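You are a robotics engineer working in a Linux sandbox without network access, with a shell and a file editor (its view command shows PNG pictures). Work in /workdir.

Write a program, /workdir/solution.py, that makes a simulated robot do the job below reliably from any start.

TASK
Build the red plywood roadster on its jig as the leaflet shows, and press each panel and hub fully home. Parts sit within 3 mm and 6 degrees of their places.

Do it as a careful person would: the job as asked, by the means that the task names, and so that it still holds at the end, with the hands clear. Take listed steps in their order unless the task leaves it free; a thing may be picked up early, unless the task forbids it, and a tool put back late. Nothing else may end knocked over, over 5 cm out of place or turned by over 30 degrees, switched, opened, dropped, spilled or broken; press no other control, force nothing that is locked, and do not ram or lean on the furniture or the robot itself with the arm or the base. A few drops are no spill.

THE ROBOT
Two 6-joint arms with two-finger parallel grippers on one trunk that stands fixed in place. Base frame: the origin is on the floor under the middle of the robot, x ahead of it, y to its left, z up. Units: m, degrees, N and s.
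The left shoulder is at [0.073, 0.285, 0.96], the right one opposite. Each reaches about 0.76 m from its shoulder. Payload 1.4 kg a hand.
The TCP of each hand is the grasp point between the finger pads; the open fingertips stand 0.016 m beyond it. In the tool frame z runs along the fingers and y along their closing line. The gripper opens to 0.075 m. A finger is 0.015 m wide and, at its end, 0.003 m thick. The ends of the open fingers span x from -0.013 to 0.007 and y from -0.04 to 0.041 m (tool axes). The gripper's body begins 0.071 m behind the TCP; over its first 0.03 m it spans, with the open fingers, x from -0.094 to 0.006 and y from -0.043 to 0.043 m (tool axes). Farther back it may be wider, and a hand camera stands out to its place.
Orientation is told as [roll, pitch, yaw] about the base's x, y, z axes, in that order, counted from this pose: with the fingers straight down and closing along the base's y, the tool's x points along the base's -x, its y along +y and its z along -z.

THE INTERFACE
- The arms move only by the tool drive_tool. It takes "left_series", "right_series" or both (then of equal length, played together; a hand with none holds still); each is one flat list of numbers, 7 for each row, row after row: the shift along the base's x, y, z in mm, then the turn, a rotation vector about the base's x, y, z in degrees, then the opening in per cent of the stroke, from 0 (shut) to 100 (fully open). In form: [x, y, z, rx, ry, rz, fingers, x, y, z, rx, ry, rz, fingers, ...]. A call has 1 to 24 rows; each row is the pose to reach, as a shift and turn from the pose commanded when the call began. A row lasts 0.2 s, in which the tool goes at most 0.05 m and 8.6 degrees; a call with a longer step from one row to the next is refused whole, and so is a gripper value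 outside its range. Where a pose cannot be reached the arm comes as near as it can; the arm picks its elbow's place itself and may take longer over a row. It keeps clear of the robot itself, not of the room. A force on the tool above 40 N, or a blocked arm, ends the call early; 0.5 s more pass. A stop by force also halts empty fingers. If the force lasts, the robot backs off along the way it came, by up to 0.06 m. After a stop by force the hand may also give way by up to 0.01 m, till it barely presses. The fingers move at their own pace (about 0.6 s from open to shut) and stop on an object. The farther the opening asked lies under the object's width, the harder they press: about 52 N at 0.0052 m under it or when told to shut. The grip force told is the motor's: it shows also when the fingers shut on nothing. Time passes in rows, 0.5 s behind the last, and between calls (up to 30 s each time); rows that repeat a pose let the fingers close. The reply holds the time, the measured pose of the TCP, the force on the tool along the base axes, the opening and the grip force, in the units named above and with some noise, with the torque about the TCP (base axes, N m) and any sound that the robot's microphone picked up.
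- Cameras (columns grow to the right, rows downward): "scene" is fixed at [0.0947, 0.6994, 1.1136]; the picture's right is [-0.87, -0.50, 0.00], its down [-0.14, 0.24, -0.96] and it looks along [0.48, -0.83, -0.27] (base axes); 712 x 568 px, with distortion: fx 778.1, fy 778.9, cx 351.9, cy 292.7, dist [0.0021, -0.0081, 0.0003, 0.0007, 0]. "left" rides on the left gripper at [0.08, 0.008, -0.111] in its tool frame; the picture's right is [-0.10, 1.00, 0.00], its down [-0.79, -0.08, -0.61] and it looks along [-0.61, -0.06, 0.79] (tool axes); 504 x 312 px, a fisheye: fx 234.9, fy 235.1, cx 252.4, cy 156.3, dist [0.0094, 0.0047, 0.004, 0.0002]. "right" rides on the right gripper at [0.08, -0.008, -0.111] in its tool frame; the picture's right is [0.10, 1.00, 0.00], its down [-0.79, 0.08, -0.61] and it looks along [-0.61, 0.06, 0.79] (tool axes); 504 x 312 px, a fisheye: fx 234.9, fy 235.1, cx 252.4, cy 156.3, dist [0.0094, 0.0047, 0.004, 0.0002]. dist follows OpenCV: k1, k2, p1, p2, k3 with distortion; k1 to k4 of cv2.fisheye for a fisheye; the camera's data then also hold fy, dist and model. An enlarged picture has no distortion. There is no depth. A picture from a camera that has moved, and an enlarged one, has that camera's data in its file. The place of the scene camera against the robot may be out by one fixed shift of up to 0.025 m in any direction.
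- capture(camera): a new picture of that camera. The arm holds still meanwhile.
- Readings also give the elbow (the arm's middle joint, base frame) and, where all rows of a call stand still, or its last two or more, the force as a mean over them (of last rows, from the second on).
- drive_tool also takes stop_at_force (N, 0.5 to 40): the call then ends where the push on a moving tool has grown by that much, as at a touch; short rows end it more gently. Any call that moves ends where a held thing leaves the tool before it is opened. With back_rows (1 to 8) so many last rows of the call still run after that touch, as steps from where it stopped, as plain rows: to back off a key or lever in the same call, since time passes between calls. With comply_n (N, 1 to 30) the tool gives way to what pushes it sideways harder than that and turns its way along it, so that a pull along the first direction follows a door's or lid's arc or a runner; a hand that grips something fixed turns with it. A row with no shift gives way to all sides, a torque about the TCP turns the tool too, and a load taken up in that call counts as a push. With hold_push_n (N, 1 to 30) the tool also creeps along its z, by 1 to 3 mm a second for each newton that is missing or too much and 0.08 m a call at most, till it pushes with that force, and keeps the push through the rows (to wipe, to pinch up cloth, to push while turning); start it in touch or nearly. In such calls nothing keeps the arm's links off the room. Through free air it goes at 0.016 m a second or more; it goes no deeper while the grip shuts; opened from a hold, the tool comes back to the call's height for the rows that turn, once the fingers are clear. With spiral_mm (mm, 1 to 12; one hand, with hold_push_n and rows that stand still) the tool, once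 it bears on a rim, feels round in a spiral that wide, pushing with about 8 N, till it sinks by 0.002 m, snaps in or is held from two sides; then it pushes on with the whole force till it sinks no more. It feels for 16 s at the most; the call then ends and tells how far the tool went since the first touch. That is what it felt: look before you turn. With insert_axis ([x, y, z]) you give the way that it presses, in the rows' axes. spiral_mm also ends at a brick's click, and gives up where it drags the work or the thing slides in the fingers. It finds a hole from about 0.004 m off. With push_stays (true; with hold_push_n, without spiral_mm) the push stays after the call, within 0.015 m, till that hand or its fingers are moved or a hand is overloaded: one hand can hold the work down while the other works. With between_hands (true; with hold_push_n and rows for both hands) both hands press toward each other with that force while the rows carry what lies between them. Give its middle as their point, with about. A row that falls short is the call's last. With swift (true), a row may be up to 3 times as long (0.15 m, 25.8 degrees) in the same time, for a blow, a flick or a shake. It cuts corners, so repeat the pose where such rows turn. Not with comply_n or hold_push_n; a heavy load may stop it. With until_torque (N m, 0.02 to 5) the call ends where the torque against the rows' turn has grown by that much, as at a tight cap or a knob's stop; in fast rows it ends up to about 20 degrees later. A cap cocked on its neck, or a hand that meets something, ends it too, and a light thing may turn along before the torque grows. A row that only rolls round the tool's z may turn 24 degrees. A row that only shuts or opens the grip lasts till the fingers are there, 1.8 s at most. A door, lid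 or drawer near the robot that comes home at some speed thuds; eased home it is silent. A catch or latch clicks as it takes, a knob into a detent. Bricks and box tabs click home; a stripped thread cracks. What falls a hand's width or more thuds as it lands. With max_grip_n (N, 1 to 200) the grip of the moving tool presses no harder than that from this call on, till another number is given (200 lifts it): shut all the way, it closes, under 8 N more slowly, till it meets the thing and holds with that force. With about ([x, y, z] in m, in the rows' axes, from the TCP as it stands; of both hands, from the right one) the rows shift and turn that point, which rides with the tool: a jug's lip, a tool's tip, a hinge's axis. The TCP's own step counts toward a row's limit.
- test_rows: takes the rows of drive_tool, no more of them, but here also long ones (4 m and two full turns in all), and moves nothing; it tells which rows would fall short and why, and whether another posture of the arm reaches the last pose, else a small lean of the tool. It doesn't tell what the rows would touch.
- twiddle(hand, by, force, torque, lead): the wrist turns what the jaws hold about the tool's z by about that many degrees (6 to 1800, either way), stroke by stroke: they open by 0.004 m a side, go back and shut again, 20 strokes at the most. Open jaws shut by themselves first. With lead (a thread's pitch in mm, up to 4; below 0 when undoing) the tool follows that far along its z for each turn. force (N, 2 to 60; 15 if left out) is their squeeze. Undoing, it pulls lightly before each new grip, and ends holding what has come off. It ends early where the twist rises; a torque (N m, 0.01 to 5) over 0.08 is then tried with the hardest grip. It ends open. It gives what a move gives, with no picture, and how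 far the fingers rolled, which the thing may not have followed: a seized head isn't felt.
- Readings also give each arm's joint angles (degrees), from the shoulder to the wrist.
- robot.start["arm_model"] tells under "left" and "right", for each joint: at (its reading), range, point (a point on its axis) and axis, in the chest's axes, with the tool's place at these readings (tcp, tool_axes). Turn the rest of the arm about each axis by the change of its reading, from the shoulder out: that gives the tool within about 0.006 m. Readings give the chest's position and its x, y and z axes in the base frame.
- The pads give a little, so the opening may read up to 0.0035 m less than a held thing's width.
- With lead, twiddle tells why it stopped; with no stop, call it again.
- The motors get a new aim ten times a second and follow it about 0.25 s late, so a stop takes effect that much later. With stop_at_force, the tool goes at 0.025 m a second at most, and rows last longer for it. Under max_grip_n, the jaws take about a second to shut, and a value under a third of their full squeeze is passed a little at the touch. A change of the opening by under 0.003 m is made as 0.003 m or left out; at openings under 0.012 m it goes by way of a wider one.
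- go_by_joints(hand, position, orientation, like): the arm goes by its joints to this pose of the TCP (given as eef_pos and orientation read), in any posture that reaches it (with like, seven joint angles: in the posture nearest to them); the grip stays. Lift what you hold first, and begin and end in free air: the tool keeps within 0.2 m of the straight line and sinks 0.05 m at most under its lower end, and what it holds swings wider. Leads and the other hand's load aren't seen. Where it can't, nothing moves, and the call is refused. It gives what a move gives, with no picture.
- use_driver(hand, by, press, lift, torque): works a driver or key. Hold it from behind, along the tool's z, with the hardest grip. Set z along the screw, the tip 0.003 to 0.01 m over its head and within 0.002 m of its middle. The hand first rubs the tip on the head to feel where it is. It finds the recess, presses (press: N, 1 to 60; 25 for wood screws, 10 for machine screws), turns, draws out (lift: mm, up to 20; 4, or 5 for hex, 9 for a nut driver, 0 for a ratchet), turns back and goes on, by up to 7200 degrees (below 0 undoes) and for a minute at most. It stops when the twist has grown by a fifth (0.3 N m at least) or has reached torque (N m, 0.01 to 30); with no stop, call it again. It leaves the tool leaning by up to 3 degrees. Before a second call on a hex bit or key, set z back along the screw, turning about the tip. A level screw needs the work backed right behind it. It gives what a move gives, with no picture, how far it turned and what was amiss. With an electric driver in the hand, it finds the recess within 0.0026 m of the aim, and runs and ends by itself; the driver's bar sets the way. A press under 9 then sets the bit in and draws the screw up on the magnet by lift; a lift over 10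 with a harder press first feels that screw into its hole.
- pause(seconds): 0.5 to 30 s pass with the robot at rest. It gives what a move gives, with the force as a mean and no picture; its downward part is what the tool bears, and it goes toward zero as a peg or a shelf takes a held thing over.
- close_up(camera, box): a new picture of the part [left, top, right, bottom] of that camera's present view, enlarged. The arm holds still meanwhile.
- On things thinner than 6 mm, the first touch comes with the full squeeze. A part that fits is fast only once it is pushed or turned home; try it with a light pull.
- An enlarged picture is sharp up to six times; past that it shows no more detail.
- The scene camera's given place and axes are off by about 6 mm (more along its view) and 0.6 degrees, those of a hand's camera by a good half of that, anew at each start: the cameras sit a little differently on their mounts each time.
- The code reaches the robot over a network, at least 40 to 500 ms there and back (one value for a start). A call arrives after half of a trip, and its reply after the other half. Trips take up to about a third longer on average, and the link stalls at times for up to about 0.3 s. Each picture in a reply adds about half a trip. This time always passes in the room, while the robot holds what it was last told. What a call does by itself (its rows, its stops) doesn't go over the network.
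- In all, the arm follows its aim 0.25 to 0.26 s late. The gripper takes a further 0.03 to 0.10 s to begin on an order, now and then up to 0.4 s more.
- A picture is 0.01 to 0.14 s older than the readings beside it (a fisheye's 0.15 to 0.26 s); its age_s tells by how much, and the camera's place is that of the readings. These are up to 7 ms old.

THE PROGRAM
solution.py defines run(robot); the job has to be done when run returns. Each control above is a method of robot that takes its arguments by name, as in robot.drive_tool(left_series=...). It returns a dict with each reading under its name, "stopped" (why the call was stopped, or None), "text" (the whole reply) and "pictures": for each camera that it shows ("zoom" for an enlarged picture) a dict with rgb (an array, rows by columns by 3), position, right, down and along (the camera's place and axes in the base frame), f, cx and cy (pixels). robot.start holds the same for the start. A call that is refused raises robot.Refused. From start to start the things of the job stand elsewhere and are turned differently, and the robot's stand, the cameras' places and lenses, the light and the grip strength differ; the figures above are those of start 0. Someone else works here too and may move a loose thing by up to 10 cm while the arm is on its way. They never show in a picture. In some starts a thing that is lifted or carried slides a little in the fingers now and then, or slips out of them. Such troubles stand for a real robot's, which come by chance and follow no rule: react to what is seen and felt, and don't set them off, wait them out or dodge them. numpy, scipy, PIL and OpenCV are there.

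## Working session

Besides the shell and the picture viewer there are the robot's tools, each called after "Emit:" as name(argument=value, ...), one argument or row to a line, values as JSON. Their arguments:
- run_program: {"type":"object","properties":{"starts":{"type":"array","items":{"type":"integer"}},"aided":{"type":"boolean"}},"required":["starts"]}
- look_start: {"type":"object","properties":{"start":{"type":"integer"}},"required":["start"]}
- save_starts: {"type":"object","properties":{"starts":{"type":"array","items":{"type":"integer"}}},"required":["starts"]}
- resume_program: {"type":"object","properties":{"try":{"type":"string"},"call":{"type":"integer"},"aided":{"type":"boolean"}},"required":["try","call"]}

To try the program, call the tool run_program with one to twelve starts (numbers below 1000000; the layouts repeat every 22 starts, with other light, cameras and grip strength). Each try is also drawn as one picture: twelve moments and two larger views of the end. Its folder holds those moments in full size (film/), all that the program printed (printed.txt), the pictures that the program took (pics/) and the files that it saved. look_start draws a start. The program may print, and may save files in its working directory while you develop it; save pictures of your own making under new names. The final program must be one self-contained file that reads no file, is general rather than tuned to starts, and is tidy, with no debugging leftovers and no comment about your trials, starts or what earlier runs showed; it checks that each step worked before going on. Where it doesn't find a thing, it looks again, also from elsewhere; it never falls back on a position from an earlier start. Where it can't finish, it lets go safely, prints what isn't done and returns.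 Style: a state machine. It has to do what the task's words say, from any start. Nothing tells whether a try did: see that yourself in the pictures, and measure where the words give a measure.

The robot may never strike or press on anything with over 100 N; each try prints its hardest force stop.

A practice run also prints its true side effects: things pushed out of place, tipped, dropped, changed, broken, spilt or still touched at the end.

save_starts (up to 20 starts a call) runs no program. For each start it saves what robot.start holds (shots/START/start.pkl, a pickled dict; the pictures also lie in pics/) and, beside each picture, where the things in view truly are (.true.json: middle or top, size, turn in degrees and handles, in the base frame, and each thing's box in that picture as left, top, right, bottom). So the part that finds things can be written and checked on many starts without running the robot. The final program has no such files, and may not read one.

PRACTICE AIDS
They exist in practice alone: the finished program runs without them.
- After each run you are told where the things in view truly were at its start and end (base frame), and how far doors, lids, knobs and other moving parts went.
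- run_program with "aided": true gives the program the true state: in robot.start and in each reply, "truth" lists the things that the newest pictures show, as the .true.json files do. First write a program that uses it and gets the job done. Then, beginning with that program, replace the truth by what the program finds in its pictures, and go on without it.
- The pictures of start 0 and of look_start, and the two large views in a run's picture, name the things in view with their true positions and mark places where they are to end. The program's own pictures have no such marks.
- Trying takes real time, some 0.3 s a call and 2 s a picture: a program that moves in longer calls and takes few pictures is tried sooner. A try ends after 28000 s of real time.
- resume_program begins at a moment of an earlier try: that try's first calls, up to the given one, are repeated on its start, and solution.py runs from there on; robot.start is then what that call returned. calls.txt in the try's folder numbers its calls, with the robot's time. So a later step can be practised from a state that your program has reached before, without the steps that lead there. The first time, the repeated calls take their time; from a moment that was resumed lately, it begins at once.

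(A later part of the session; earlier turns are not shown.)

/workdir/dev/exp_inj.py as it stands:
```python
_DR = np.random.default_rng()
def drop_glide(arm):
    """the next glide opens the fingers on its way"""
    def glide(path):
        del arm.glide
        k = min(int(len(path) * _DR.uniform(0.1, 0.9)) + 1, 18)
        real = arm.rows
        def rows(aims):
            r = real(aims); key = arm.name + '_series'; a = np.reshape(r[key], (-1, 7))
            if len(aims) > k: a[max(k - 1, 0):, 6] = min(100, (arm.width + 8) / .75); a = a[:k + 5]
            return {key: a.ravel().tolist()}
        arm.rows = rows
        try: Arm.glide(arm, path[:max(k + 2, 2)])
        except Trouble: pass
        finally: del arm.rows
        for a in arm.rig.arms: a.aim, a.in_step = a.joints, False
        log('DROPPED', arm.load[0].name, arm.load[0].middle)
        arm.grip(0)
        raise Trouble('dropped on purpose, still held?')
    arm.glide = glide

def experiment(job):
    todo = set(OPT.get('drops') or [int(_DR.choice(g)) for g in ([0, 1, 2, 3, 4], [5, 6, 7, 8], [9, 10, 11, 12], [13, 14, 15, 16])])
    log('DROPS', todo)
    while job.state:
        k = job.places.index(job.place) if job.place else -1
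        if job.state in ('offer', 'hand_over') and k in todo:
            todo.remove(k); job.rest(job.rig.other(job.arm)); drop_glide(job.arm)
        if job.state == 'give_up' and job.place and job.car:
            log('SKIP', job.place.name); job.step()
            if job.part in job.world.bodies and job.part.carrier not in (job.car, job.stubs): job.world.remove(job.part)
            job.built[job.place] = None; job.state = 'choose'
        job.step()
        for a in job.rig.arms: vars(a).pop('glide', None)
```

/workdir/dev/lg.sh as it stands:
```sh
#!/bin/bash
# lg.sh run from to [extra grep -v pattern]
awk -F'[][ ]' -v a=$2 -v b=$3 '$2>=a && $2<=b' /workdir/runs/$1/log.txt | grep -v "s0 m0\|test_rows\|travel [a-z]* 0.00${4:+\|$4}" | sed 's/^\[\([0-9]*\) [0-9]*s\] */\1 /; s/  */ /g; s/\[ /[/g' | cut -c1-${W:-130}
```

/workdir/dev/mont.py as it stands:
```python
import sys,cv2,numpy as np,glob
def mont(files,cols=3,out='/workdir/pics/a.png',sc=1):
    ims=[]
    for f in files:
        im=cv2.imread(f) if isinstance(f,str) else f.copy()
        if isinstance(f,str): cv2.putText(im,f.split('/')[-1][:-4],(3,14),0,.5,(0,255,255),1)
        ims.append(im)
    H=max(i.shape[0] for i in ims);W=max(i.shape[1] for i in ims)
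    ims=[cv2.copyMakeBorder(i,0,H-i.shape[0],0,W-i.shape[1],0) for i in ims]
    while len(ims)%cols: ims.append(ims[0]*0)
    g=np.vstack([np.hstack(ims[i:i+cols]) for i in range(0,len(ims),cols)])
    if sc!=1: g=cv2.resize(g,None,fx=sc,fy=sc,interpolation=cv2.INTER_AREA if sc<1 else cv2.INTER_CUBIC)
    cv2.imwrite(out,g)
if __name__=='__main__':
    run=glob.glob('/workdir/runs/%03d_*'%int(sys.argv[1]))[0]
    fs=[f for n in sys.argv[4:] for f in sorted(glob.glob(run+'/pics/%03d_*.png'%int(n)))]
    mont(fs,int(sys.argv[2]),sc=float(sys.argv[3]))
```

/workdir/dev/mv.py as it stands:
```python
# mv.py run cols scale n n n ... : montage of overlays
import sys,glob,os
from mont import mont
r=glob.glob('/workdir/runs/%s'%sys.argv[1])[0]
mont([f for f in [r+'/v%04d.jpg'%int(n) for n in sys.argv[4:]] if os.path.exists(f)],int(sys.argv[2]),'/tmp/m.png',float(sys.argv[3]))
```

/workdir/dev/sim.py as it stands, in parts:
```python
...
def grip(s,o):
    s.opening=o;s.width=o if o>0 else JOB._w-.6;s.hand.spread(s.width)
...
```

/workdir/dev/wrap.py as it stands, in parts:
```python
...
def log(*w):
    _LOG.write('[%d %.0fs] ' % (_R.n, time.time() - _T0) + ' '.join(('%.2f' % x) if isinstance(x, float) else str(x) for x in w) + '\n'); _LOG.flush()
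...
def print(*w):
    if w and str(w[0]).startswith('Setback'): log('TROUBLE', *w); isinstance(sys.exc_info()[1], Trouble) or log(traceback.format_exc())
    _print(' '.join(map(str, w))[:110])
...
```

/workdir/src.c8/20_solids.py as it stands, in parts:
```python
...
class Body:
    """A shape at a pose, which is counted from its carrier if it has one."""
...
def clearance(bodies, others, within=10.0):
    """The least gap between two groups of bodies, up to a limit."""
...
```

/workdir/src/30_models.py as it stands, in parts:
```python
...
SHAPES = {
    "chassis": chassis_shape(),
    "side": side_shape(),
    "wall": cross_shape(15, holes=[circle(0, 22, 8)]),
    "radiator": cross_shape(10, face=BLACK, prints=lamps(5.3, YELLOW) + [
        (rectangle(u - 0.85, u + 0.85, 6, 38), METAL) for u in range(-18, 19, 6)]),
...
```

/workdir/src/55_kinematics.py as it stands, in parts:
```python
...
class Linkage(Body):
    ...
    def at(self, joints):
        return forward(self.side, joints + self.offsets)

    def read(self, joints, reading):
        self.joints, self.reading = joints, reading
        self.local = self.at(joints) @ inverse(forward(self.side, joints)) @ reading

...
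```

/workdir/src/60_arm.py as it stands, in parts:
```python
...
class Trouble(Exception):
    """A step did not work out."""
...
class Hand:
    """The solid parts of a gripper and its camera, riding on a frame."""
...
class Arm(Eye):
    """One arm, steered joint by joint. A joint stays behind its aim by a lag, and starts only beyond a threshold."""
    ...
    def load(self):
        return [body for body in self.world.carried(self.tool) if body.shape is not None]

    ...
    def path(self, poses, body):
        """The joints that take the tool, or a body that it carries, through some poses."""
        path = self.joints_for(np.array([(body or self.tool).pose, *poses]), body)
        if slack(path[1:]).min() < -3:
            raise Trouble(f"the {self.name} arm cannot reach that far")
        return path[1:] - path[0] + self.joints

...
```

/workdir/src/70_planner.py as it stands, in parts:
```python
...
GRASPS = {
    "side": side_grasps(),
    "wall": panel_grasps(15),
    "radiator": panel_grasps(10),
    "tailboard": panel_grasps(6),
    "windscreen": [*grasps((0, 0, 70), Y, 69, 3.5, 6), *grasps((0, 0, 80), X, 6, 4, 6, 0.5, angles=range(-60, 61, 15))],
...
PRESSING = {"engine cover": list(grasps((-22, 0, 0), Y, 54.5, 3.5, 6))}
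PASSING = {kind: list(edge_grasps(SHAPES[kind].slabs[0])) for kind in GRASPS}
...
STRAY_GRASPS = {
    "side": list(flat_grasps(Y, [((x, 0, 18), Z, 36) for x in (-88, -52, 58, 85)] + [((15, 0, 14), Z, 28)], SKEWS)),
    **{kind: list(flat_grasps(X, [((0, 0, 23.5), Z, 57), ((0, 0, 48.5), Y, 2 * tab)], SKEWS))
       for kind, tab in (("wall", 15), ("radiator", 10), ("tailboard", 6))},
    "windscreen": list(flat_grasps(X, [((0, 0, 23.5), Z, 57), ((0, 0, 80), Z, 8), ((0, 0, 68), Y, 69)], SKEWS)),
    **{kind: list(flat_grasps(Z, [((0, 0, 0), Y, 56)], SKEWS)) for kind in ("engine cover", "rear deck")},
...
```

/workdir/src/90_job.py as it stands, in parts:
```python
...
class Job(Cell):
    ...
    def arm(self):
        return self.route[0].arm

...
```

Emit:
run_program(
  starts=[44,46,56,23,31,41,36,18],
)

```text
start 44: the program crashed; ended at 432 s after 373 calls; force stops 0; side effects: big tail is still touched; picture: runs/040_start44/film.png
truly, at the start (base frame, m): black road wheel middle [0.416, -0.23, 0.775], turned -89.0 degrees; black road wheel middle [0.417, -0.32, 0.775], turned -89.0 degrees; black road wheel middle [0.458, -0.229, 0.775], turned -89.0 degrees; black road wheel middle [0.459, -0.319, 0.775], turned -89.0 degrees; red body side middle [0.579, 0.184, 0.767], turned -164.0 degrees; red body side middle [0.619, 0.196, 0.767], turned -164.0 degrees; black radiator middle [0.416, 0.25, 0.775], turned -98.0 degrees; red tailboard middle [0.403, 0.151, 0.775], turned -98.0 degrees; pale cross wall middle [0.454, 0.244, 0.775], turned -98.0 degrees; pale cross wall middle [0.44, 0.145, 0.775], turned -98.0 degrees; big windscreen middle [0.491, 0.189, 0.791], turned -98.0 degrees; striped engine cover middle [0.678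, -0.229, 0.757], turned -111.0 degrees; red rear deck middle [0.543, -0.265, 0.757], turned -67.0 degrees; pale hub middle [0.374, -0.186, 0.76], turned 91.0 degrees; pale hub middle [0.374, -0.246, 0.76], turned 91.0 degrees; pale hub middle [0.375, -0.306, 0.76], turned 91.0 degrees
truly, at the end (base frame, m): black road wheel middle [0.416, -0.23, 0.775], turned -89.0 degrees; black road wheel middle [0.417, -0.32, 0.775], turned -89.0 degrees; black road wheel middle [0.458, -0.229, 0.775], turned -89.0 degrees; black road wheel middle [0.459, -0.319, 0.775], turned -89.0 degrees; red body side middle [0.514, -0.017, 0.786], turned -90.0 degrees; red body side middle [0.514, -0.083, 0.786], turned -90.0 degrees; black radiator middle [0.417, 0.249, 0.775], turned -98.0 degrees; red tailboard middle [0.402, 0.148, 0.816], turned -98.0 degrees; pale cross wall middle [0.472, -0.05, 0.789], turned -90.0 degrees; pale cross wall middle [0.554, -0.05, 0.789], turned -90.0 degrees; big windscreen middle [0.49, 0.189, 0.791], turned -98.0 degrees; striped engine cover middle [0.678, -0.229, 0.757], turned -111.0 degrees; red rear deck middle [0.543, -0.265, 0.757], turned -67.0 degrees; pale hub middle [0.374, -0.186, 0.76], turned 91.0 degrees; pale hub middle [0.374, -0.246, 0.76], turned 91.0 degrees; pale hub middle [0.375, -0.306, 0.76], turned 91.0 degrees
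AttributeError: Can't get local object 'drop_glide.<locals>.glide'
Traceback (most recent call last):
  File "solution.py", line 2653, in run
    if job: _P(open('ck%04d_end.pkl' % _R.n, 'wb')).dump((_R.n, job))
            ~~~~~~~~~~~~~~~~~~~~~~~~~~~~~~~~~~~~~~~~~~~~^^^^^^^^^^^^^
AttributeError: Can't get local object 'drop_glide.<locals>.glide'

start 46: the program crashed; ended at 581 s after 457 calls; force stops 0; side effects: big tail is still touched; picture: runs/040_start46/film.png
truly, at the start (base frame, m): black road wheel middle [0.484, -0.094, 0.775], turned -96.0 degrees; black road wheel middle [0.474, -0.184, 0.775], turned -96.0 degrees; black road wheel middle [0.525, -0.099, 0.775], turned -96.0 degrees; black road wheel middle [0.516, -0.188, 0.775], turned -96.0 degrees; red body side middle [0.649, 0.36, 0.767], turned -174.0 degrees; red body side middle [0.691, 0.364, 0.767], turned -174.0 degrees; black radiator middle [0.44, 0.461, 0.775], turned -89.0 degrees; red tailboard middle [0.443, 0.361, 0.775], turned -89.0 degrees; pale cross wall middle [0.478, 0.462, 0.775], turned -89.0 degrees; pale cross wall middle [0.48, 0.362, 0.775], turned -89.0 degrees; big windscreen middle [0.524, 0.413, 0.791], turned -89.0 degrees; striped engine cover middle [0.671, -0.082, 0.757], turned -127.0 degrees; red rear deck middle [0.74, -0.218, 0.757], turned -113.0 degrees; pale hub middle [0.447, -0.045, 0.76], turned 84.0 degrees; pale hub middle [0.44, -0.105, 0.76], turned 84.0 degrees; pale hub middle [0.434, -0.165, 0.76], turned 84.0 degrees
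truly, at the end (base frame, m): black road wheel middle [0.484, -0.094, 0.775], turned -96.0 degrees; black road wheel middle [0.474, -0.184, 0.775], turned -96.0 degrees; black road wheel middle [0.525, -0.099, 0.775], turned -96.0 degrees; black road wheel middle [0.516, -0.188, 0.775], turned -96.0 degrees; red body side middle [0.563, 0.133, 0.786], turned -89.0 degrees; red body side middle [0.565, 0.067, 0.786], turned -89.0 degrees; black radiator middle [0.441, 0.461, 0.775], turned -89.0 degrees; red tailboard middle [0.445, 0.361, 0.821], turned -89.0 degrees; pale cross wall middle [0.603, 0.101, 0.789], turned -89.0 degrees; pale cross wall middle [0.521, 0.099, 0.789], turned -89.0 degrees; big windscreen middle [0.523, 0.413, 0.791], turned -89.0 degrees; striped engine cover middle [0.671, -0.082, 0.757], turned -127.0 degrees; red rear deck middle [0.74, -0.218, 0.757], turned -113.0 degrees; pale hub middle [0.447, -0.045, 0.76], turned 84.0 degrees; pale hub middle [0.44, -0.105, 0.76], turned 84.0 degrees; pale hub middle [0.434, -0.165, 0.76], turned 84.0 degrees
AttributeError: Can't get local object 'drop_glide.<locals>.glide'
Traceback (most recent call last):
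  File "solution.py", line 2653, in run
    if job: _P(open('ck%04d_end.pkl' % _R.n, 'wb')).dump((_R.n, job))
            ~~~~~~~~~~~~~~~~~~~~~~~~~~~~~~~~~~~~~~~~~~~~^^^^^^^^^^^^^
AttributeError: Can't get local object 'drop_glide.<locals>.glide'

start 56: the program crashed; ended at 172 s after 115 calls; force stops 0; side effects: big side is still touched; picture: runs/040_start56/film.png
truly, at the start (base frame, m): black road wheel middle [0.437, -0.156, 0.775], turned -88.0 degrees; black road wheel middle [0.44, -0.246, 0.775], turned -88.0 degrees; black road wheel middle [0.479, -0.155, 0.775], turned -88.0 degrees; black road wheel middle [0.482, -0.245, 0.775], turned -88.0 degrees; red body side middle [0.554, 0.191, 0.767], turned 179.0 degrees; red body side middle [0.596, 0.19, 0.767], turned 179.0 degrees; black radiator middle [0.365, 0.356, 0.775], turned -87.0 degrees; red tailboard middle [0.37, 0.256, 0.775], turned -87.0 degrees; pale cross wall middle [0.403, 0.358, 0.775], turned -87.0 degrees; pale cross wall middle [0.408, 0.258, 0.775], turned -87.0 degrees; big windscreen middle [0.45, 0.31, 0.791], turned -87.0 degrees; striped engine cover middle [0.604, -0.158, 0.757], turned -98.0 degrees; red rear deck middle [0.604, -0.327, 0.757], turned -87.0 degrees; pale hub middle [0.393, -0.113, 0.76], turned 92.0 degrees; pale hub middle [0.395, -0.173, 0.76], turned 92.0 degrees; pale hub middle [0.397, -0.233, 0.76], turned 92.0 degrees
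truly, at the end (base frame, m): black road wheel middle [0.437, -0.156, 0.775], turned -88.0 degrees; black road wheel middle [0.44, -0.246, 0.775], turned -88.0 degrees; black road wheel middle [0.479, -0.155, 0.775], turned -88.0 degrees; black road wheel middle [0.482, -0.245, 0.775], turned -88.0 degrees; red body side middle [0.514, 0.033, 0.786], turned -89.0 degrees; red body side middle [0.598, 0.189, 0.804], turned -180.0 degrees; black radiator middle [0.365, 0.356, 0.775], turned -87.0 degrees; red tailboard middle [0.37, 0.256, 0.775], turned -87.0 degrees; pale cross wall middle [0.403, 0.358, 0.775], turned -87.0 degrees; pale cross wall middle [0.408, 0.258, 0.775], turned -87.0 degrees; big windscreen middle [0.45, 0.31, 0.791], turned -87.0 degrees; striped engine cover middle [0.604, -0.158, 0.757], turned -98.0 degrees; red rear deck middle [0.604, -0.327, 0.757], turned -87.0 degrees; pale hub middle [0.393, -0.113, 0.76], turned 92.0 degrees; pale hub middle [0.395, -0.173, 0.76], turned 92.0 degrees; pale hub middle [0.397, -0.233, 0.76], turned 92.0 degrees
Setback in carry: the side is out of sight
AttributeError: Can't get local object 'drop_glide.<locals>.glide'
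Traceback (most recent call last):
  File "solution.py", line 2653, in run
    if job: _P(open('ck%04d_end.pkl' % _R.n, 'wb')).dump((_R.n, job))
            ~~~~~~~~~~~~~~~~~~~~~~~~~~~~~~~~~~~~~~~~~~~~^^^^^^^^^^^^^
AttributeError: Can't get local object 'drop_glide.<locals>.glide'

start 23: the program crashed; ended at 476 s after 379 calls; force stops 0; side effects: big wall is still touched; picture: runs/040_start23/film.png
truly, at the start (base frame, m): black road wheel middle [0.427, -0.11, 0.775], turned -83.0 degrees; black road wheel middle [0.438, -0.2, 0.775], turned -83.0 degrees; black road wheel middle [0.469, -0.105, 0.775], turned -83.0 degrees; black road wheel middle [0.48, -0.194, 0.775], turned -83.0 degrees; red body side middle [0.618, 0.289, 0.767], turned -168.0 degrees; red body side middle [0.659, 0.298, 0.767], turned -168.0 degrees; black radiator middle [0.394, 0.355, 0.775], turned -83.0 degrees; red tailboard middle [0.405, 0.256, 0.775], turned -83.0 degrees; pale cross wall middle [0.432, 0.359, 0.775], turned -83.0 degrees; pale cross wall middle [0.443, 0.26, 0.775], turned -83.0 degrees; big windscreen middle [0.482, 0.315, 0.791], turned -83.0 degrees; striped engine cover middle [0.667, -0.096, 0.757], turned -106.0 degrees; red rear deck middle [0.704, -0.195, 0.757], turned -108.0 degrees; pale hub middle [0.38, -0.071, 0.76], turned 97.0 degrees; pale hub middle [0.387, -0.13, 0.76], turned 97.0 degrees; pale hub middle [0.395, -0.19, 0.76], turned 97.0 degrees
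truly, at the end (base frame, m): black road wheel middle [0.427, -0.11, 0.775], turned -83.0 degrees; black road wheel middle [0.438, -0.2, 0.775], turned -83.0 degrees; black road wheel middle [0.469, -0.105, 0.775], turned -83.0 degrees; black road wheel middle [0.48, -0.194, 0.775], turned -83.0 degrees; red body side middle [0.514, 0.133, 0.786], turned -90.0 degrees; red body side middle [0.515, 0.067, 0.786], turned -90.0 degrees; black radiator middle [0.394, 0.355, 0.775], turned -83.0 degrees; red tailboard middle [0.406, 0.256, 0.775], turned -83.0 degrees; pale cross wall middle [0.433, 0.36, 0.82], turned -83.0 degrees; pale cross wall middle [0.554, 0.1, 0.789], turned -90.0 degrees; big windscreen middle [0.481, 0.315, 0.791], turned -83.0 degrees; striped engine cover middle [0.667, -0.096, 0.757], turned -106.0 degrees; red rear deck middle [0.704, -0.195, 0.757], turned -108.0 degrees; pale hub middle [0.38, -0.071, 0.76], turned 97.0 degrees; pale hub middle [0.387, -0.13, 0.76], turned 97.0 degrees; pale hub middle [0.395, -0.19, 0.76], turned 97.0 degrees
AttributeError: Can't get local object 'drop_glide.<locals>.glide'
Traceback (most recent call last):
  File "solution.py", line 2653, in run
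    if job: _P(open('ck%04d_end.pkl' % _R.n, 'wb')).dump((_R.n, job))
            ~~~~~~~~~~~~~~~~~~~~~~~~~~~~~~~~~~~~~~~~~~~~^^^^^^^^^^^^^
AttributeError: Can't get local object 'drop_glide.<locals>.glide'

start 31: the program crashed; ended at 529 s after 415 calls; force stops 0; side effects: big tail is still touched; picture: runs/040_start31/film.png
truly, at the start (base frame, m): black road wheel middle [0.422, -0.095, 0.775], turned -81.0 degrees; black road wheel middle [0.437, -0.183, 0.775], turned -81.0 degrees; black road wheel middle [0.464, -0.088, 0.775], turned -81.0 degrees; black road wheel middle [0.478, -0.177, 0.775], turned -81.0 degrees; red body side middle [0.633, 0.382, 0.767], turned -176.0 degrees; red body side middle [0.675, 0.385, 0.767], turned -176.0 degrees; black radiator middle [0.399, 0.344, 0.775], turned -80.0 degrees; red tailboard middle [0.416, 0.245, 0.775], turned -80.0 degrees; pale cross wall middle [0.436, 0.35, 0.775], turned -80.0 degrees; pale cross wall middle [0.453, 0.252, 0.775], turned -80.0 degrees; big windscreen middle [0.489, 0.309, 0.791], turned -80.0 degrees; striped engine cover middle [0.618, -0.005, 0.757], turned -115.0 degrees; red rear deck middle [0.588, -0.256, 0.757], turned -101.0 degrees; pale hub middle [0.374, -0.057, 0.76], turned 99.0 degrees; pale hub middle [0.383, -0.116, 0.76], turned 99.0 degrees; pale hub middle [0.393, -0.176, 0.76], turned 99.0 degrees
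truly, at the end (base frame, m): black road wheel middle [0.422, -0.095, 0.775], turned -81.0 degrees; black road wheel middle [0.437, -0.183, 0.775], turned -81.0 degrees; black road wheel middle [0.464, -0.088, 0.775], turned -81.0 degrees; black road wheel middle [0.478, -0.177, 0.775], turned -81.0 degrees; red body side middle [0.516, 0.067, 0.786], turned -89.0 degrees; red body side middle [0.515, 0.133, 0.786], turned -89.0 degrees; black radiator middle [0.399, 0.344, 0.775], turned -80.0 degrees; red tailboard middle [0.417, 0.245, 0.82], turned -80.0 degrees; pale cross wall middle [0.473, 0.1, 0.789], turned -90.0 degrees; pale cross wall middle [0.555, 0.1, 0.789], turned -90.0 degrees; big windscreen middle [0.488, 0.309, 0.791], turned -80.0 degrees; striped engine cover middle [0.618, -0.005, 0.757], turned -115.0 degrees; red rear deck middle [0.588, -0.256, 0.757], turned -101.0 degrees; pale hub middle [0.374, -0.057, 0.76], turned 99.0 degrees; pale hub middle [0.383, -0.116, 0.76], turned 99.0 degrees; pale hub middle [0.393, -0.176, 0.76], turned 99.0 degrees
AttributeError: Can't get local object 'drop_glide.<locals>.glide'
Traceback (most recent call last):
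  File "solution.py", line 2653, in run
    if job: _P(open('ck%04d_end.pkl' % _R.n, 'wb')).dump((_R.n, job))
            ~~~~~~~~~~~~~~~~~~~~~~~~~~~~~~~~~~~~~~~~~~~~^^^^^^^^^^^^^
AttributeError: Can't get local object 'drop_glide.<locals>.glide'

start 41: the program crashed; ended at 583 s after 417 calls; force stops 0; side effects: big wall is still touched; picture: runs/040_start41/film.png
truly, at the start (base frame, m): black road wheel middle [0.496, -0.281, 0.775], turned -88.0 degrees; black road wheel middle [0.499, -0.371, 0.775], turned -88.0 degrees; black road wheel middle [0.538, -0.279, 0.775], turned -88.0 degrees; black road wheel middle [0.541, -0.369, 0.775], turned -88.0 degrees; red body side middle [0.677, 0.13, 0.767], turned 175.0 degrees; red body side middle [0.718, 0.126, 0.767], turned 175.0 degrees; black radiator middle [0.458, 0.169, 0.775], turned -98.0 degrees; red tailboard middle [0.443, 0.07, 0.775], turned -98.0 degrees; pale cross wall middle [0.496, 0.163, 0.775], turned -98.0 degrees; pale cross wall middle [0.481, 0.064, 0.775], turned -98.0 degrees; big windscreen middle [0.532, 0.107, 0.791], turned -98.0 degrees; striped engine cover middle [0.688, -0.217, 0.757], turned -65.0 degrees; red rear deck middle [0.714, -0.33, 0.757], turned -97.0 degrees; pale hub middle [0.452, -0.238, 0.76], turned 92.0 degrees; pale hub middle [0.454, -0.298, 0.76], turned 92.0 degrees; pale hub middle [0.457, -0.358, 0.76], turned 92.0 degrees
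truly, at the end (base frame, m): black road wheel middle [0.496, -0.281, 0.775], turned -88.0 degrees; black road wheel middle [0.499, -0.371, 0.775], turned -88.0 degrees; black road wheel middle [0.538, -0.279, 0.775], turned -88.0 degrees; black road wheel middle [0.541, -0.369, 0.775], turned -88.0 degrees; red body side middle [0.564, -0.134, 0.786], turned -90.0 degrees; red body side middle [0.564, -0.068, 0.786], turned -90.0 degrees; black radiator middle [0.458, 0.169, 0.775], turned -98.0 degrees; red tailboard middle [0.443, 0.07, 0.775], turned -98.0 degrees; pale cross wall middle [0.497, 0.162, 0.821], turned -98.0 degrees; pale cross wall middle [0.603, -0.101, 0.789], turned -90.0 degrees; big windscreen middle [0.531, 0.107, 0.791], turned -98.0 degrees; striped engine cover middle [0.688, -0.217, 0.757], turned -65.0 degrees; red rear deck middle [0.714, -0.33, 0.757], turned -97.0 degrees; pale hub middle [0.452, -0.238, 0.76], turned 92.0 degrees; pale hub middle [0.454, -0.298, 0.76], turned 92.0 degrees; pale hub middle [0.457, -0.358, 0.76], turned 92.0 degrees
AttributeError: Can't get local object 'drop_glide.<locals>.glide'
Traceback (most recent call last):
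  File "solution.py", line 2653, in run
    if job: _P(open('ck%04d_end.pkl' % _R.n, 'wb')).dump((_R.n, job))
            ~~~~~~~~~~~~~~~~~~~~~~~~~~~~~~~~~~~~~~~~~~~~^^^^^^^^^^^^^
AttributeError: Can't get local object 'drop_glide.<locals>.glide'

start 36: the program crashed; ended at 576 s after 473 calls; force stops 0; side effects: big tail is still touched; picture: runs/040_start36/film.png
truly, at the start (base frame, m): black road wheel middle [0.42, -0.099, 0.775], turned -77.0 degrees; black road wheel middle [0.44, -0.186, 0.775], turned -77.0 degrees; black road wheel middle [0.461, -0.089, 0.775], turned -77.0 degrees; black road wheel middle [0.481, -0.177, 0.775], turned -77.0 degrees; red body side middle [0.586, 0.274, 0.767], turned -164.0 degrees; red body side middle [0.627, 0.285, 0.767], turned -164.0 degrees; black radiator middle [0.415, 0.322, 0.775], turned -98.0 degrees; red tailboard middle [0.401, 0.223, 0.775], turned -98.0 degrees; pale cross wall middle [0.452, 0.316, 0.775], turned -98.0 degrees; pale cross wall middle [0.439, 0.217, 0.775], turned -98.0 degrees; big windscreen middle [0.49, 0.261, 0.791], turned -98.0 degrees; striped engine cover middle [0.638, -0.073, 0.757], turned -97.0 degrees; red rear deck middle [0.629, -0.167, 0.757], turned -116.0 degrees; pale hub middle [0.37, -0.064, 0.76], turned 103.0 degrees; pale hub middle [0.383, -0.123, 0.76], turned 103.0 degrees; pale hub middle [0.396, -0.181, 0.76], turned 103.0 degrees
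truly, at the end (base frame, m): black road wheel middle [0.42, -0.099, 0.775], turned -77.0 degrees; black road wheel middle [0.44, -0.186, 0.775], turned -77.0 degrees; black road wheel middle [0.461, -0.089, 0.775], turned -77.0 degrees; black road wheel middle [0.481, -0.177, 0.775], turned -77.0 degrees; red body side middle [0.514, 0.083, 0.786], turned -89.0 degrees; red body side middle [0.515, 0.017, 0.786], turned -89.0 degrees; black radiator middle [0.415, 0.322, 0.775], turned -98.0 degrees; red tailboard middle [0.403, 0.221, 0.821], turned -98.0 degrees; pale cross wall middle [0.553, 0.051, 0.789], turned -89.0 degrees; pale cross wall middle [0.471, 0.05, 0.789], turned -89.0 degrees; big windscreen middle [0.489, 0.261, 0.791], turned -98.0 degrees; striped engine cover middle [0.638, -0.073, 0.757], turned -97.0 degrees; red rear deck middle [0.629, -0.167, 0.757], turned -116.0 degrees; pale hub middle [0.37, -0.064, 0.76], turned 103.0 degrees; pale hub middle [0.383, -0.123, 0.76], turned 103.0 degrees; pale hub middle [0.396, -0.181, 0.76], turned 103.0 degrees
AttributeError: Can't get local object 'drop_glide.<locals>.glide'
Traceback (most recent call last):
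  File "solution.py", line 2653, in run
    if job: _P(open('ck%04d_end.pkl' % _R.n, 'wb')).dump((_R.n, job))
            ~~~~~~~~~~~~~~~~~~~~~~~~~~~~~~~~~~~~~~~~~~~~^^^^^^^^^^^^^
AttributeError: Can't get local object 'drop_glide.<locals>.glide'

start 18: the program crashed; ended at 489 s after 379 calls; force stops 0; side effects: big wall is still touched; picture: runs/040_start18/film.png
truly, at the start (base frame, m): black road wheel middle [0.485, -0.211, 0.775], turned -82.0 degrees; black road wheel middle [0.497, -0.3, 0.775], turned -82.0 degrees; black road wheel middle [0.526, -0.205, 0.775], turned -82.0 degrees; black road wheel middle [0.539, -0.294, 0.775], turned -82.0 degrees; red body side middle [0.621, 0.192, 0.767], turned 178.0 degrees; red body side middle [0.663, 0.19, 0.767], turned 178.0 degrees; black radiator middle [0.469, 0.359, 0.775], turned -92.0 degrees; red tailboard middle [0.466, 0.259, 0.775], turned -92.0 degrees; pale cross wall middle [0.507, 0.358, 0.775], turned -92.0 degrees; pale cross wall middle [0.504, 0.258, 0.775], turned -92.0 degrees; big windscreen middle [0.55, 0.306, 0.791], turned -92.0 degrees; striped engine cover middle [0.636, -0.135, 0.757], turned -68.0 degrees; red rear deck middle [0.757, -0.286, 0.757], turned -98.0 degrees; pale hub middle [0.437, -0.172, 0.76], turned 98.0 degrees; pale hub middle [0.445, -0.231, 0.76], turned 98.0 degrees; pale hub middle [0.453, -0.291, 0.76], turned 98.0 degrees
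truly, at the end (base frame, m): black road wheel middle [0.485, -0.211, 0.775], turned -82.0 degrees; black road wheel middle [0.497, -0.3, 0.775], turned -82.0 degrees; black road wheel middle [0.526, -0.205, 0.775], turned -82.0 degrees; black road wheel middle [0.539, -0.294, 0.775], turned -82.0 degrees; red body side middle [0.565, -0.033, 0.786], turned -89.0 degrees; red body side middle [0.564, 0.033, 0.786], turned -89.0 degrees; black radiator middle [0.469, 0.359, 0.775], turned -92.0 degrees; red tailboard middle [0.466, 0.259, 0.775], turned -92.0 degrees; pale cross wall middle [0.604, 0.001, 0.789], turned -89.0 degrees; pale cross wall middle [0.503, 0.258, 0.819], turned -92.0 degrees; big windscreen middle [0.549, 0.306, 0.791], turned -92.0 degrees; striped engine cover middle [0.636, -0.135, 0.757], turned -68.0 degrees; red rear deck middle [0.757, -0.286, 0.757], turned -98.0 degrees; pale hub middle [0.437, -0.172, 0.76], turned 98.0 degrees; pale hub middle [0.445, -0.231, 0.76], turned 98.0 degrees; pale hub middle [0.453, -0.291, 0.76], turned 98.0 degrees
AttributeError: Can't get local object 'drop_glide.<locals>.glide'
Traceback (most recent call last):
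  File "solution.py", line 2653, in run
    if job: _P(open('ck%04d_end.pkl' % _R.n, 'wb')).dump((_R.n, job))
            ~~~~~~~~~~~~~~~~~~~~~~~~~~~~~~~~~~~~~~~~~~~~^^^^^^^^^^^^^
AttributeError: Can't get local object 'drop_glide.<locals>.glide'
```

```bash
cd /workdir/dev; python3 - <<'E'
s=open('exp_inj.py').read()
a=s.index('def drop_glide'); b=s.index('def experiment')
s=s[:a]+'''_DROP = []; _glide, _rows = Arm.glide, Arm.rows
def _dglide(arm, path):
    if not (_DROP and arm.load): return _glide(arm, path)
    _DROP.clear()
    k = min(int(len(path) * _DR.uniform(0.1, 0.9)) + 1, 18)
    def rows(s, aims):
        r = _rows(s, aims); key = s.name + '_series'; a = np.reshape(r[key], (-1, 7))
        if len(aims) > k: a[max(k - 1, 0):, 6] = min(100, (s.width + 8) / .75); a = a[:k + 5]
        return {key: a.ravel().tolist()}
    Arm.rows = rows
    try: _glide(arm, path[:max(k + 2, 2)])
    except Trouble: pass
    finally: Arm.rows = _rows
    for a in arm.rig.arms: a.aim, a.in_step = a.joints, False
    log('DROPPED', arm.load[0].name, arm.load[0].middle)
    arm.grip(0)
    raise Trouble('dropped on purpose, still held?')
Arm.glide = _dglide

'''+s[b:]
s=s.replace("drop_glide(job.arm)","_DROP.append(1)").replace("for a in job.rig.arms: vars(a).pop('glide', None)","_DROP.clear()")
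open('exp_inj.py','w').write(s)
E
cd ..; dev/sum.sh runs/040_start{44,46,56,23,31,41,36,18}; grep -n "TROUBLE" -B14 -A12 runs/040_start56/log.txt | cut -c1-150
```

```text
## runs/040_start44
   38 left side 4.00 ll~ 14* =>[ 0. 0. 0. 0.1 0. -0. ]
  102 right side 5.70 ll~.... =>[-0.5 -0.4 1.7 0.2 0.8 0.2] [again r] 14* =>[ 0. -0. 0.1 0. -0. 0. ]
  206 rear wall 5.60 ll 14* =>[ 0. -0. -0. 0. 0. -0.]
  278 front wall 3.80 ll 14* =>[ 0. 0. -0. 0. -0. 0.]
  347 tailboard 7.60 rr
      !! ttributeError: AttributeError: Can't get local object 'drop_glide.<locals>.glide'
## runs/040_start46
   42 left side 23.40 lrr~ =>[ 0. 0. 1.4 -0.2 0.4 0. ] [again l] 14* =>[ 0. 0. 0. 0.1 0. -0. ]
  159 right side 21.50 lrr =>[-0.1 -0.2 1.2 -0. 0.7 -0.1] [again l] 14* =>[ 0. -0. 0. -0. 0. -0.]
  287 rear wall 4.20 ll~~ 14* =>[-0. -0. 0. -0. 0. 0.]
  361 front wall 3.00 ll~~ 14* =>[ 0. 0. -0. -0. 0. 0.]
  432 tailboard 7.40 ll
      !! ttributeError: AttributeError: Can't get local object 'drop_glide.<locals>.glide'
## runs/040_start56
   34 left side 3.70 ll~ 14* =>[-0. 0. -0. 0.1 0. -0. ]
   87 right side 20.50 ll
      !! 113 TROUBLE Setback in carry: the side is out of sight

      !! ttributeError: AttributeError: Can't get local object 'drop_glide.<locals>.glide'
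## runs/040_start23
   38 left side 23.10 lrr =>[-0. -0.1 1.4 -0.2 0.5 0. ] [again l]. 20* =>[ 0. -0. 0. -0. 0. -0.]
  159 right side 24.60 lrr =>[-0.1 -0.1 1.3 0.3 0.8 -0.1] [again l]. 20* =>[ 0. -0. 0. -0. 0. 0.]
  283 rear wall 3.20 ll~~~~~ 14* =>[-0. -0. 0. -0.1 0. 0. ]
  361 front wall 2.70 ll
      !! ttributeError: AttributeError: Can't get local object 'drop_glide.<locals>.glide'
## runs/040_start31
   38 left side 21.30 lrr =>[-0. 0. 1.5 0.1 0.4 0. ] [again l] 14* =>[-0. 0.1 -0. 0.1 -0. 0. ]
  150 right side 22.70 lrr =>[-0. -0. 1.4 0.1 0.6 -0. ] [again l] 14* =>[ 0. 0. 0. -0. -0. 0.]
  270 rear wall 3.40 ll 14* =>[ 0. -0. 0. 0. 0. -0.]
  332 front wall 2.80 ll. 20* =>[ 0. 0.1 -0. -0. 0. -0. ]
  391 tailboard 5.00 ll
      !! ttributeError: AttributeError: Can't get local object 'drop_glide.<locals>.glide'
## runs/040_start41
   38 left side 28.40 lrr =>[-0.2 0.1 1.3 -0.1 0.7 0.1] [again r]. 20* =>[-0. -0. 0. 0. 0. -0.]
  161 right side 37.50 lrll~ =>[ 0.1 -0.2 1.5 -0.2 0.1 -0.1] [again r]. 20* =>[ 0. -0. 0. 0. -0. -0.]
  309 rear wall 4.20 rr~~ 14* =>[-0. 0. -0. 0. 0. 0.]
  391 front wall 6.00 ll
      !! ttributeError: AttributeError: Can't get local object 'drop_glide.<locals>.glide'
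## runs/040_start36
   34 left side 5.60 ll~.... =>[-0.9 0.6 7.4 1.3 1.8 -0.4] [again r]..... =>[-0.9 1.1 7. 2.3 1.8 -0.2] [again l]. 20* =>[-0. 0. 0. 0.1 0. -0. ]
  183 right side 17.80 lrr =>[-0.2 -0.1 1.5 -0.1 0.7 0. ] [again l] 14* =>[0. 0. 0. 0. 0. 0.]
  301 rear wall 3.90 ll~~ 14* =>[-0. -0. 0. 0. 0. 0.]
  378 front wall 3.00 ll~ 14* =>[ 0. -0. -0. -0. -0. -0.]
  449 tailboard 6.30 ll
      !! ttributeError: AttributeError: Can't get local object 'drop_glide.<locals>.glide'
## runs/040_start18
   34 left side 18.20 lrr =>[ 0.2 0. 1.4 -0.1 0.3 -0. ] [again l]. 20* =>[0. 0. 0. 0. 0. 0.]
  159 right side 22.60 lrr =>[-0.2 -0.1 1.2 -0.2 0.7 -0. ] [again r] 14* =>[ 0. -0. -0. -0. 0. -0.]
  280 rear wall 5.30 ll~ 14* =>[-0. 0. -0. -0. 0. -0.]
  354 front wall 3.60 ll
      !! ttributeError: AttributeError: Can't get local object 'drop_glide.<locals>.glide'
109-[96 203s]   see side S q0.50 s275 m1  [ 0.1 -0.2 -0.   0.2  0.2 -0.1]
110-[96 204s]   see side Z q0.61 s53 m0  [0. 0. 0. 0. 0. 0.]
111-[97 205s]   servo l [-0.5  0.7 -0.2 -0.2 -0.1  0.2] -> [-0.5  0.7 -0.2 -0.2 -0.1  0.2] n 0
112-[100 210s]   see side rack S q0.63 s56 m0  [-0.  0.  0.  0. -0. -0.]
113-[100 210s]   see side rack Z q0.35 s119 m4 BAD [-0.6  1.8 -0.  -0.1 -0.2  0.1]
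114-[100 210s]   see side S q0.64 s56 m0  [ 0.  0.  0.  0. -0.  0.]
115-[100 210s]   see side Z q0.35 s118 m4 BAD [-0.6  2.2  0.1 -0.1 -0.2  0.1]
116-[108 222s]   servo l [-0.1  0.4 -5.   0.1  0.2  0. ] -> [-1.7  0.5 -3.9 -0.3  0.2 -0.1] n 8
117-[109 224s] == width 5.00 6 [ 2.04 -0.    4.11  0.31 -0.23  0.08]
118-[111 230s] STATE carry right side t=170
119-[113 232s]   see side S q0.27 s413 m9 BAD [ -0.7  -1.6 -10.4  -5.4  -0.4   0.2]
120-[113 232s]   see side Z q0.32 s121 m6 BAD [ 0.   0.9 -2.4 -0.3 -0.4  0.1]
121-[113 233s]   see side S q0.29 s430 m7 BAD [ -0.5  -0.6 -12.3  -3.5  -2.3   0.3]
122-[113 233s]   see side Z q0.37 s107 m3 BAD [ 0.2 -0.1 -3.2  1.5  0.4 -0.1]
123:[113 233s] TROUBLE Setback in carry: the side is out of sight
124-[113 233s] STATE recover right side t=170
125-[113 233s] STATE carry right side t=170
126-[115 236s]   see side S q0.29 s436 m11 BAD [ -0.5  -1.4 -12.4  -3.3  -1.9   0.3]
127-[115 236s]   see side Z q0.48 s71 m12  [ 0.6  5.  -4.6  0.2  2.1 -0.5]
128-[115 236s]   see side S q0.20 s457 m7 BAD [ -1.   -0.4 -16.2  -7.   -4.1   0.6]
129-[115 236s]   see side Z q0.45 s91 m5 BAD [ 0.1 -4.4 -4.   2.3  0.5 -0.1]
130-[115 236s] held off plan by [ 4.92 -0.56  8.96  2.15  0.13  0.54]
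131-[115 236s] ['left', 'left'] 5.53
132-[115 236s] Traceback (most recent call last):
133-  File "solution.py", line 2649, in run
134-    if 'experiment' in globals(): experiment(job)
135-                                  ~~~~~~~~~~^^^^^
```

```bash
cd /workdir; W=140 dev/lg.sh 040_start56 86 110 | grep -v chassis | head -30; cd dev; python3 mv.py 040_start56 4 0.7 92 93 95 96 99 100 112 113
```

```text
87 see side F q0.58 s69 m1 [-0. -0.1 -0. 0. 0. -0. ]
87 see side S q0.90 s611 m0 [-0. 0.1 -0. 0.1 -0. 0. ]
87 see side Z q0.53 s202 m1 [-0. 0.1 0.1 0.1 0. -0. ]
87 == final left side True True [-0. 0. -0. 0.1 0. -0. ]
87 STATE choose left side t=121
87 == right side 20.50 ['left', 'left']
87 STATE pick right side t=121
96 see side rack F q0.95 s65 m6 [1.1 0.8 0.7 -0.4 -0.7 0.4]
96 see side rack S q0.46 s306 m3 [-2.4 -0.7 -0. 0. 0. -0.2]
96 see side rack Z q0.59 s55 m0 [0. 0.1 0. -0. 0. -0. ]
96 see side F q0.89 s19 m0 [-0.1 0.1 -0. -0.2 -0.1 0.1]
96 see side S q0.50 s275 m1 [0.1 -0.2 -0. 0.2 0.2 -0.1]
96 see side Z q0.61 s53 m0 [0. 0. 0. 0. 0. 0.]
97 servo l [-0.5 0.7 -0.2 -0.2 -0.1 0.2] -> [-0.5 0.7 -0.2 -0.2 -0.1 0.2] n 0
100 see side rack S q0.63 s56 m0 [-0. 0. 0. 0. -0. -0.]
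100 see side rack Z q0.35 s119 m4 BAD [-0.6 1.8 -0. -0.1 -0.2 0.1]
100 see side S q0.64 s56 m0 [0. 0. 0. 0. -0. 0.]
100 see side Z q0.35 s118 m4 BAD [-0.6 2.2 0.1 -0.1 -0.2 0.1]
108 servo l [-0.1 0.4 -5. 0.1 0.2 0. ] -> [-1.7 0.5 -3.9 -0.3 0.2 -0.1] n 8
109 == width 5.00 6 [2.04 -0. 4.11 0.31 -0.23 0.08]
```

View /tmp/m.png

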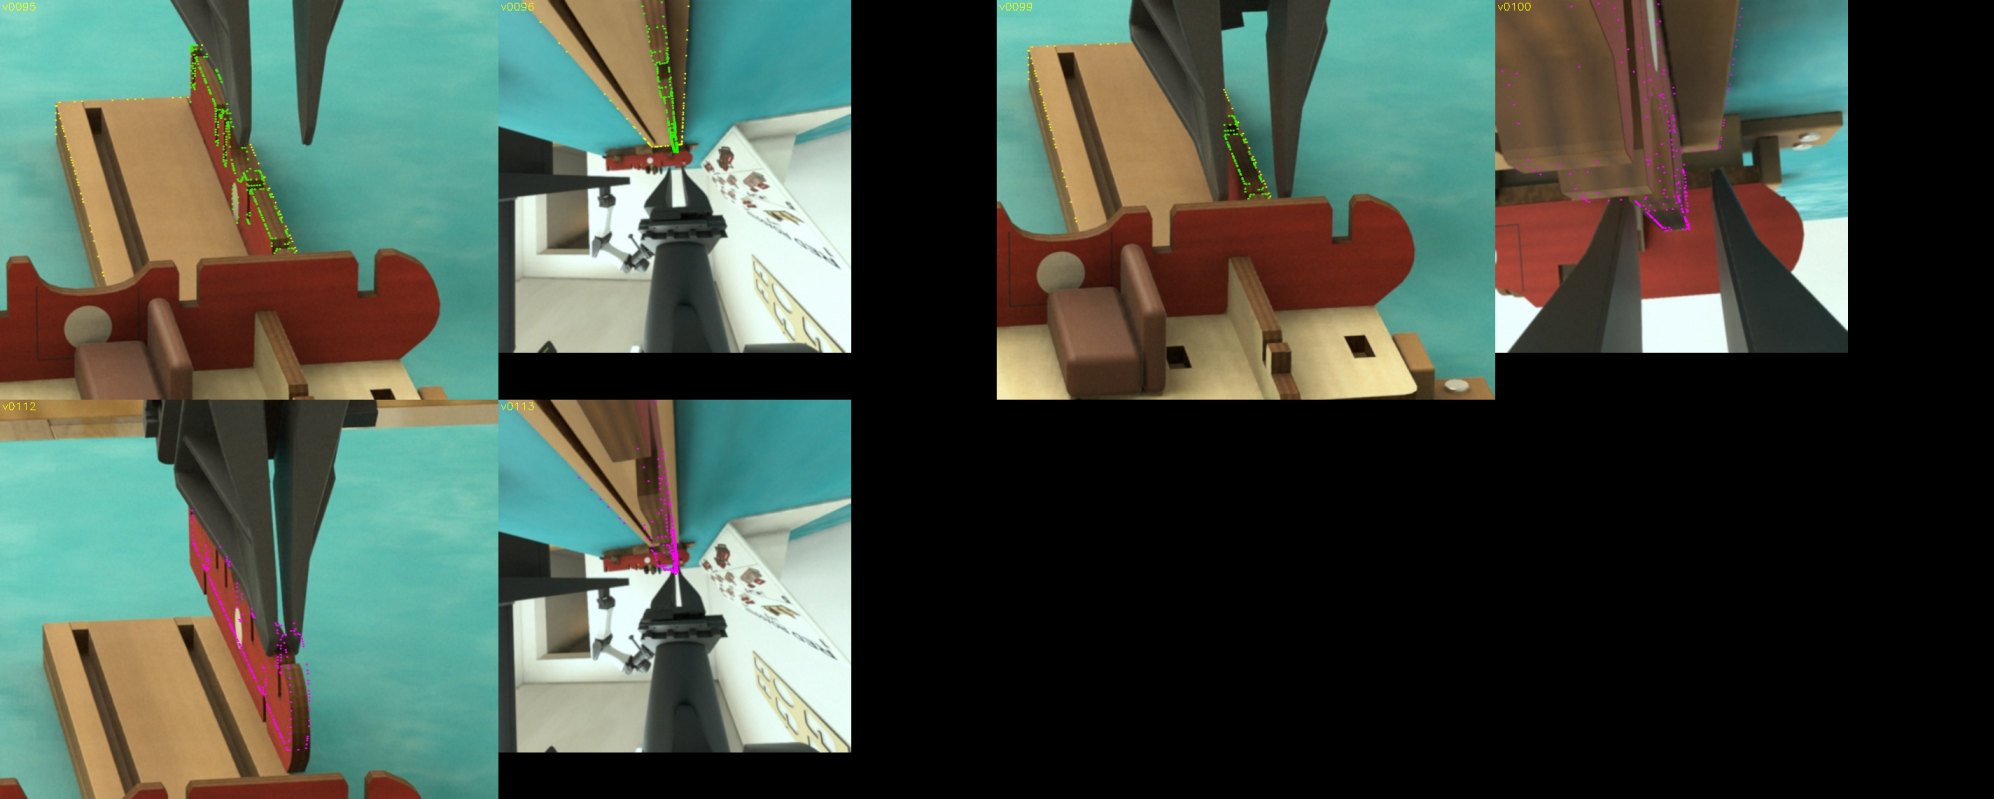

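```bash
cd /workdir/dev; cat > h7.py <<'E'
from lib import *
hands=[Hand(Body('g',None),s) for s in (1,-1)]
for name,D in (('GRASPS',GRASPS),('PASSING',PASSING),('STRAY',STRAY_GRASPS),('PRESS',PRESSING)):
    for k,gs in D.items():
        t=time.time();part=[Body(k,SHAPES[k])]
        h=np.array([min(clearance(x.at(g.pose,g.opening)[2:],part,20) for x in hands) for g in gs])
        f=np.array([clearance(hands[0].at(g.approach,g.opening)[:2],part,20) for g in gs])
        f2=np.array([clearance(hands[0].at(g.pose,g.width+1)[:2],part,20) for g in gs])
        print(name,k,len(gs),'hand<8:',(h<8).sum(),'<15:',(h<15).sum(),'open fingers<1:',(f<1).sum(),'shut<-.3',(f2<-.3).sum(),'shut>1.5',(f2>1.5).sum(),'%.1fs'%(time.time()-t))
E
python3 h7.py; cd ..; W=140 dev/lg.sh 040_start36 50 140 | grep -v "see " | head -60
```

```text
GRASPS side 388 hand<8: 41 <15: 46 open fingers<1: 72 shut<-.3 40 shut>1.5 0 1.0s
GRASPS wall 76 hand<8: 0 <15: 0 open fingers<1: 52 shut<-.3 34 shut>1.5 0 0.1s
GRASPS radiator 76 hand<8: 0 <15: 0 open fingers<1: 52 shut<-.3 34 shut>1.5 0 0.1s
GRASPS tailboard 76 hand<8: 0 <15: 0 open fingers<1: 52 shut<-.3 34 shut>1.5 0 0.1s
GRASPS windscreen 76 hand<8: 0 <15: 0 open fingers<1: 0 shut<-.3 0 shut>1.5 0 0.1s
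GRASPS engine cover 594 hand<8: 0 <15: 0 open fingers<1: 194 shut<-.3 0 shut>1.5 0 0.6s
GRASPS rear deck 652 hand<8: 0 <15: 0 open fingers<1: 176 shut<-.3 0 shut>1.5 0 0.6s
GRASPS wheel 552 hand<8: 0 <15: 0 open fingers<1: 0 shut<-.3 0 shut>1.5 0 1.0s
GRASPS hub 816 hand<8: 0 <15: 0 open fingers<1: 0 shut<-.3 0 shut>1.5 0 0.8s
PASSING side 84 hand<8: 5 <15: 13 open fingers<1: 0 shut<-.3 0 shut>1.5 0 0.2s
PASSING wall 36 hand<8: 0 <15: 0 open fingers<1: 0 shut<-.3 0 shut>1.5 0 0.1s
PASSING radiator 24 hand<8: 0 <15: 0 open fingers<1: 0 shut<-.3 0 shut>1.5 0 0.0s
PASSING tailboard 18 hand<8: 0 <15: 0 open fingers<1: 0 shut<-.3 0 shut>1.5 0 0.0s
PASSING windscreen 30 hand<8: 0 <15: 0 open fingers<1: 0 shut<-.3 0 shut>1.5 0 0.0s
PASSING engine cover 36 hand<8: 0 <15: 0 open fingers<1: 0 shut<-.3 0 shut>1.5 0 0.0s
PASSING rear deck 48 hand<8: 0 <15: 0 open fingers<1: 0 shut<-.3 0 shut>1.5 0 0.0s
PASSING wheel 62 hand<8: 0 <15: 0 open fingers<1: 0 shut<-.3 0 shut>1.5 0 0.1s
PASSING hub 216 hand<8: 0 <15: 0 open fingers<1: 0 shut<-.3 0 shut>1.5 0 0.2s
STRAY side 1500 hand<8: 330 <15: 440 open fingers<1: 410 shut<-.3 350 shut>1.5 0 3.4s
STRAY wall 600 hand<8: 0 <15: 0 open fingers<1: 292 shut<-.3 190 shut>1.5 0 1.0s
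STRAY radiator 600 hand<8: 0 <15: 0 open fingers<1: 292 shut<-.3 190 shut>1.5 0 0.8s
STRAY tailboard 600 hand<8: 0 <15: 0 open fingers<1: 292 shut<-.3 190 shut>1.5 0 0.7s
STRAY windscreen 900 hand<8: 10 <15: 20 open fingers<1: 504 shut<-.3 370 shut>1.5 0 1.2s
STRAY engine cover 300 hand<8: 0 <15: 0 open fingers<1: 102 shut<-.3 0 shut>1.5 0 0.3s
STRAY rear deck 300 hand<8: 0 <15: 0 open fingers<1: 76 shut<-.3 0 shut>1.5 0 0.3s
STRAY wheel 720 hand<8: 0 <15: 0 open fingers<1: 0 shut<-.3 0 shut>1.5 0 1.1s
PRESS engine cover 58 hand<8: 0 <15: 4 open fingers<1: 0 shut<-.3 0 shut>1.5 0 0.1s
51 STATE carry left side t=70
53 held off plan by [1.14 0.02 -0.1 -0.08 -0.17 -0.15]
53 ['left', 'left'] 1.69
53 STATE offer left side t=70
68 servo l [-1.8 0.4 -3.3 0.3 0. -0.1] -> [1.1 -0.9 1.1 -0. -0.2 0. ] n 5
71 servo l [1.3 -1.6 0.7 -0.1 -0.1 -0. ] -> [0.3 0.3 0.6 0.1 0.1 0.1] n 1
73 servo l [0.3 -0.5 0.4 0.1 0.1 -0. ] -> [0.3 -0.5 0.4 0.1 0.1 -0. ] n 0
73 STATE insert left side t=93
76 gate 20 [0. -2.2 18. -0.2 -0.2 -0.3] [0.71 0.44 1.93]
77 swept 1.00 0.50 [-0.3 3.9 13.7 0.2 0. 0.2] [5.99 -3.63 -1.16]
80 gate 20 [-0.4 1. 8.7 0.3 0.3 -0.9] [-2.99 2.86 1.98]
83 gate end [-0.3 1.2 7. 0.6 1.6 -0.8] [0.1 1.56 7.73]
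83 STATE press left side t=103
85 == push 14 False [0.2 1.3 7.2 0.6 1.4 -0.8] 5.50
87 == push 20 False [0.4 1. 7.1 0.6 1.4 -0.8] 5.50
89 == push 26 False [0.4 0.9 7. 0.7 1.3 -0.7] 5.50
91 !! drive_tool stopped in row 9 (left hand): the arm was blocked; the commanded pose is now the measured one ['stopped in row 9 (left hand
91 == push 32 False [-0.4 0.5 6.4 0.6 1.4 -0.9] 5.50
91 STATE let_go left side t=116
98 STATE check left side t=125
101 == final left side True False [-0.9 0.6 7.4 1.3 1.8 -0.4]
101 STATE regrasp left side t=125
101 == again right 2.89
112 servo r [-1.6 2.9 0.9 0.2 0.1 0.3] -> [-0.3 1.4 1.2 0.1 -0. 0. ] n 1
119 servo r [-2.8 -0.9 -8.6 -0.6 0.5 0.1] -> [-0.1 -0.2 0.8 -0.1 -0.7 -0.1] n 4
120 == width 5.50 6 [0.27 -0.06 -0.79 0.07 0.69 0.02]
122 STATE insert left side t=154
125 gate end [-0.2 1.1 6.9 0.5 1.7 -0.7] [4.42 6.01 3.85]
125 STATE press left side t=157
127 == push 14 False [0.1 0.3 5.1 0.6 1.5 -0.8] 5.50
129 == push 20 False [0.3 0.6 4.7 0.8 1.3 -0.8] 5.50
131 !! drive_tool stopped in row 9 (right hand): the arm was blocked; the commanded pose is now the measured one ['stopped in row 9 (right h
131 == push 26 False [-0.1 0.1 4.7 1. 1.1 -1. ] 5.50
134 !! drive_tool stopped in row 8 (right hand): the arm was blocked; the commanded pose is now the measured one ['stopped in row 8 (right h
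134 == push 32 False [0.2 0.1 5. 1.4 0.7 -1. ] 5.50
137 !! drive_tool stopped in row 9 (right hand): the arm was blocked; the commanded pose is now the measured one ['stopped in row 9 (right h
137 == push 39 False [-0.7 -2. 2.8 1.7 0.7 -1.1] 5.50
137 STATE let_go left side t=174
```

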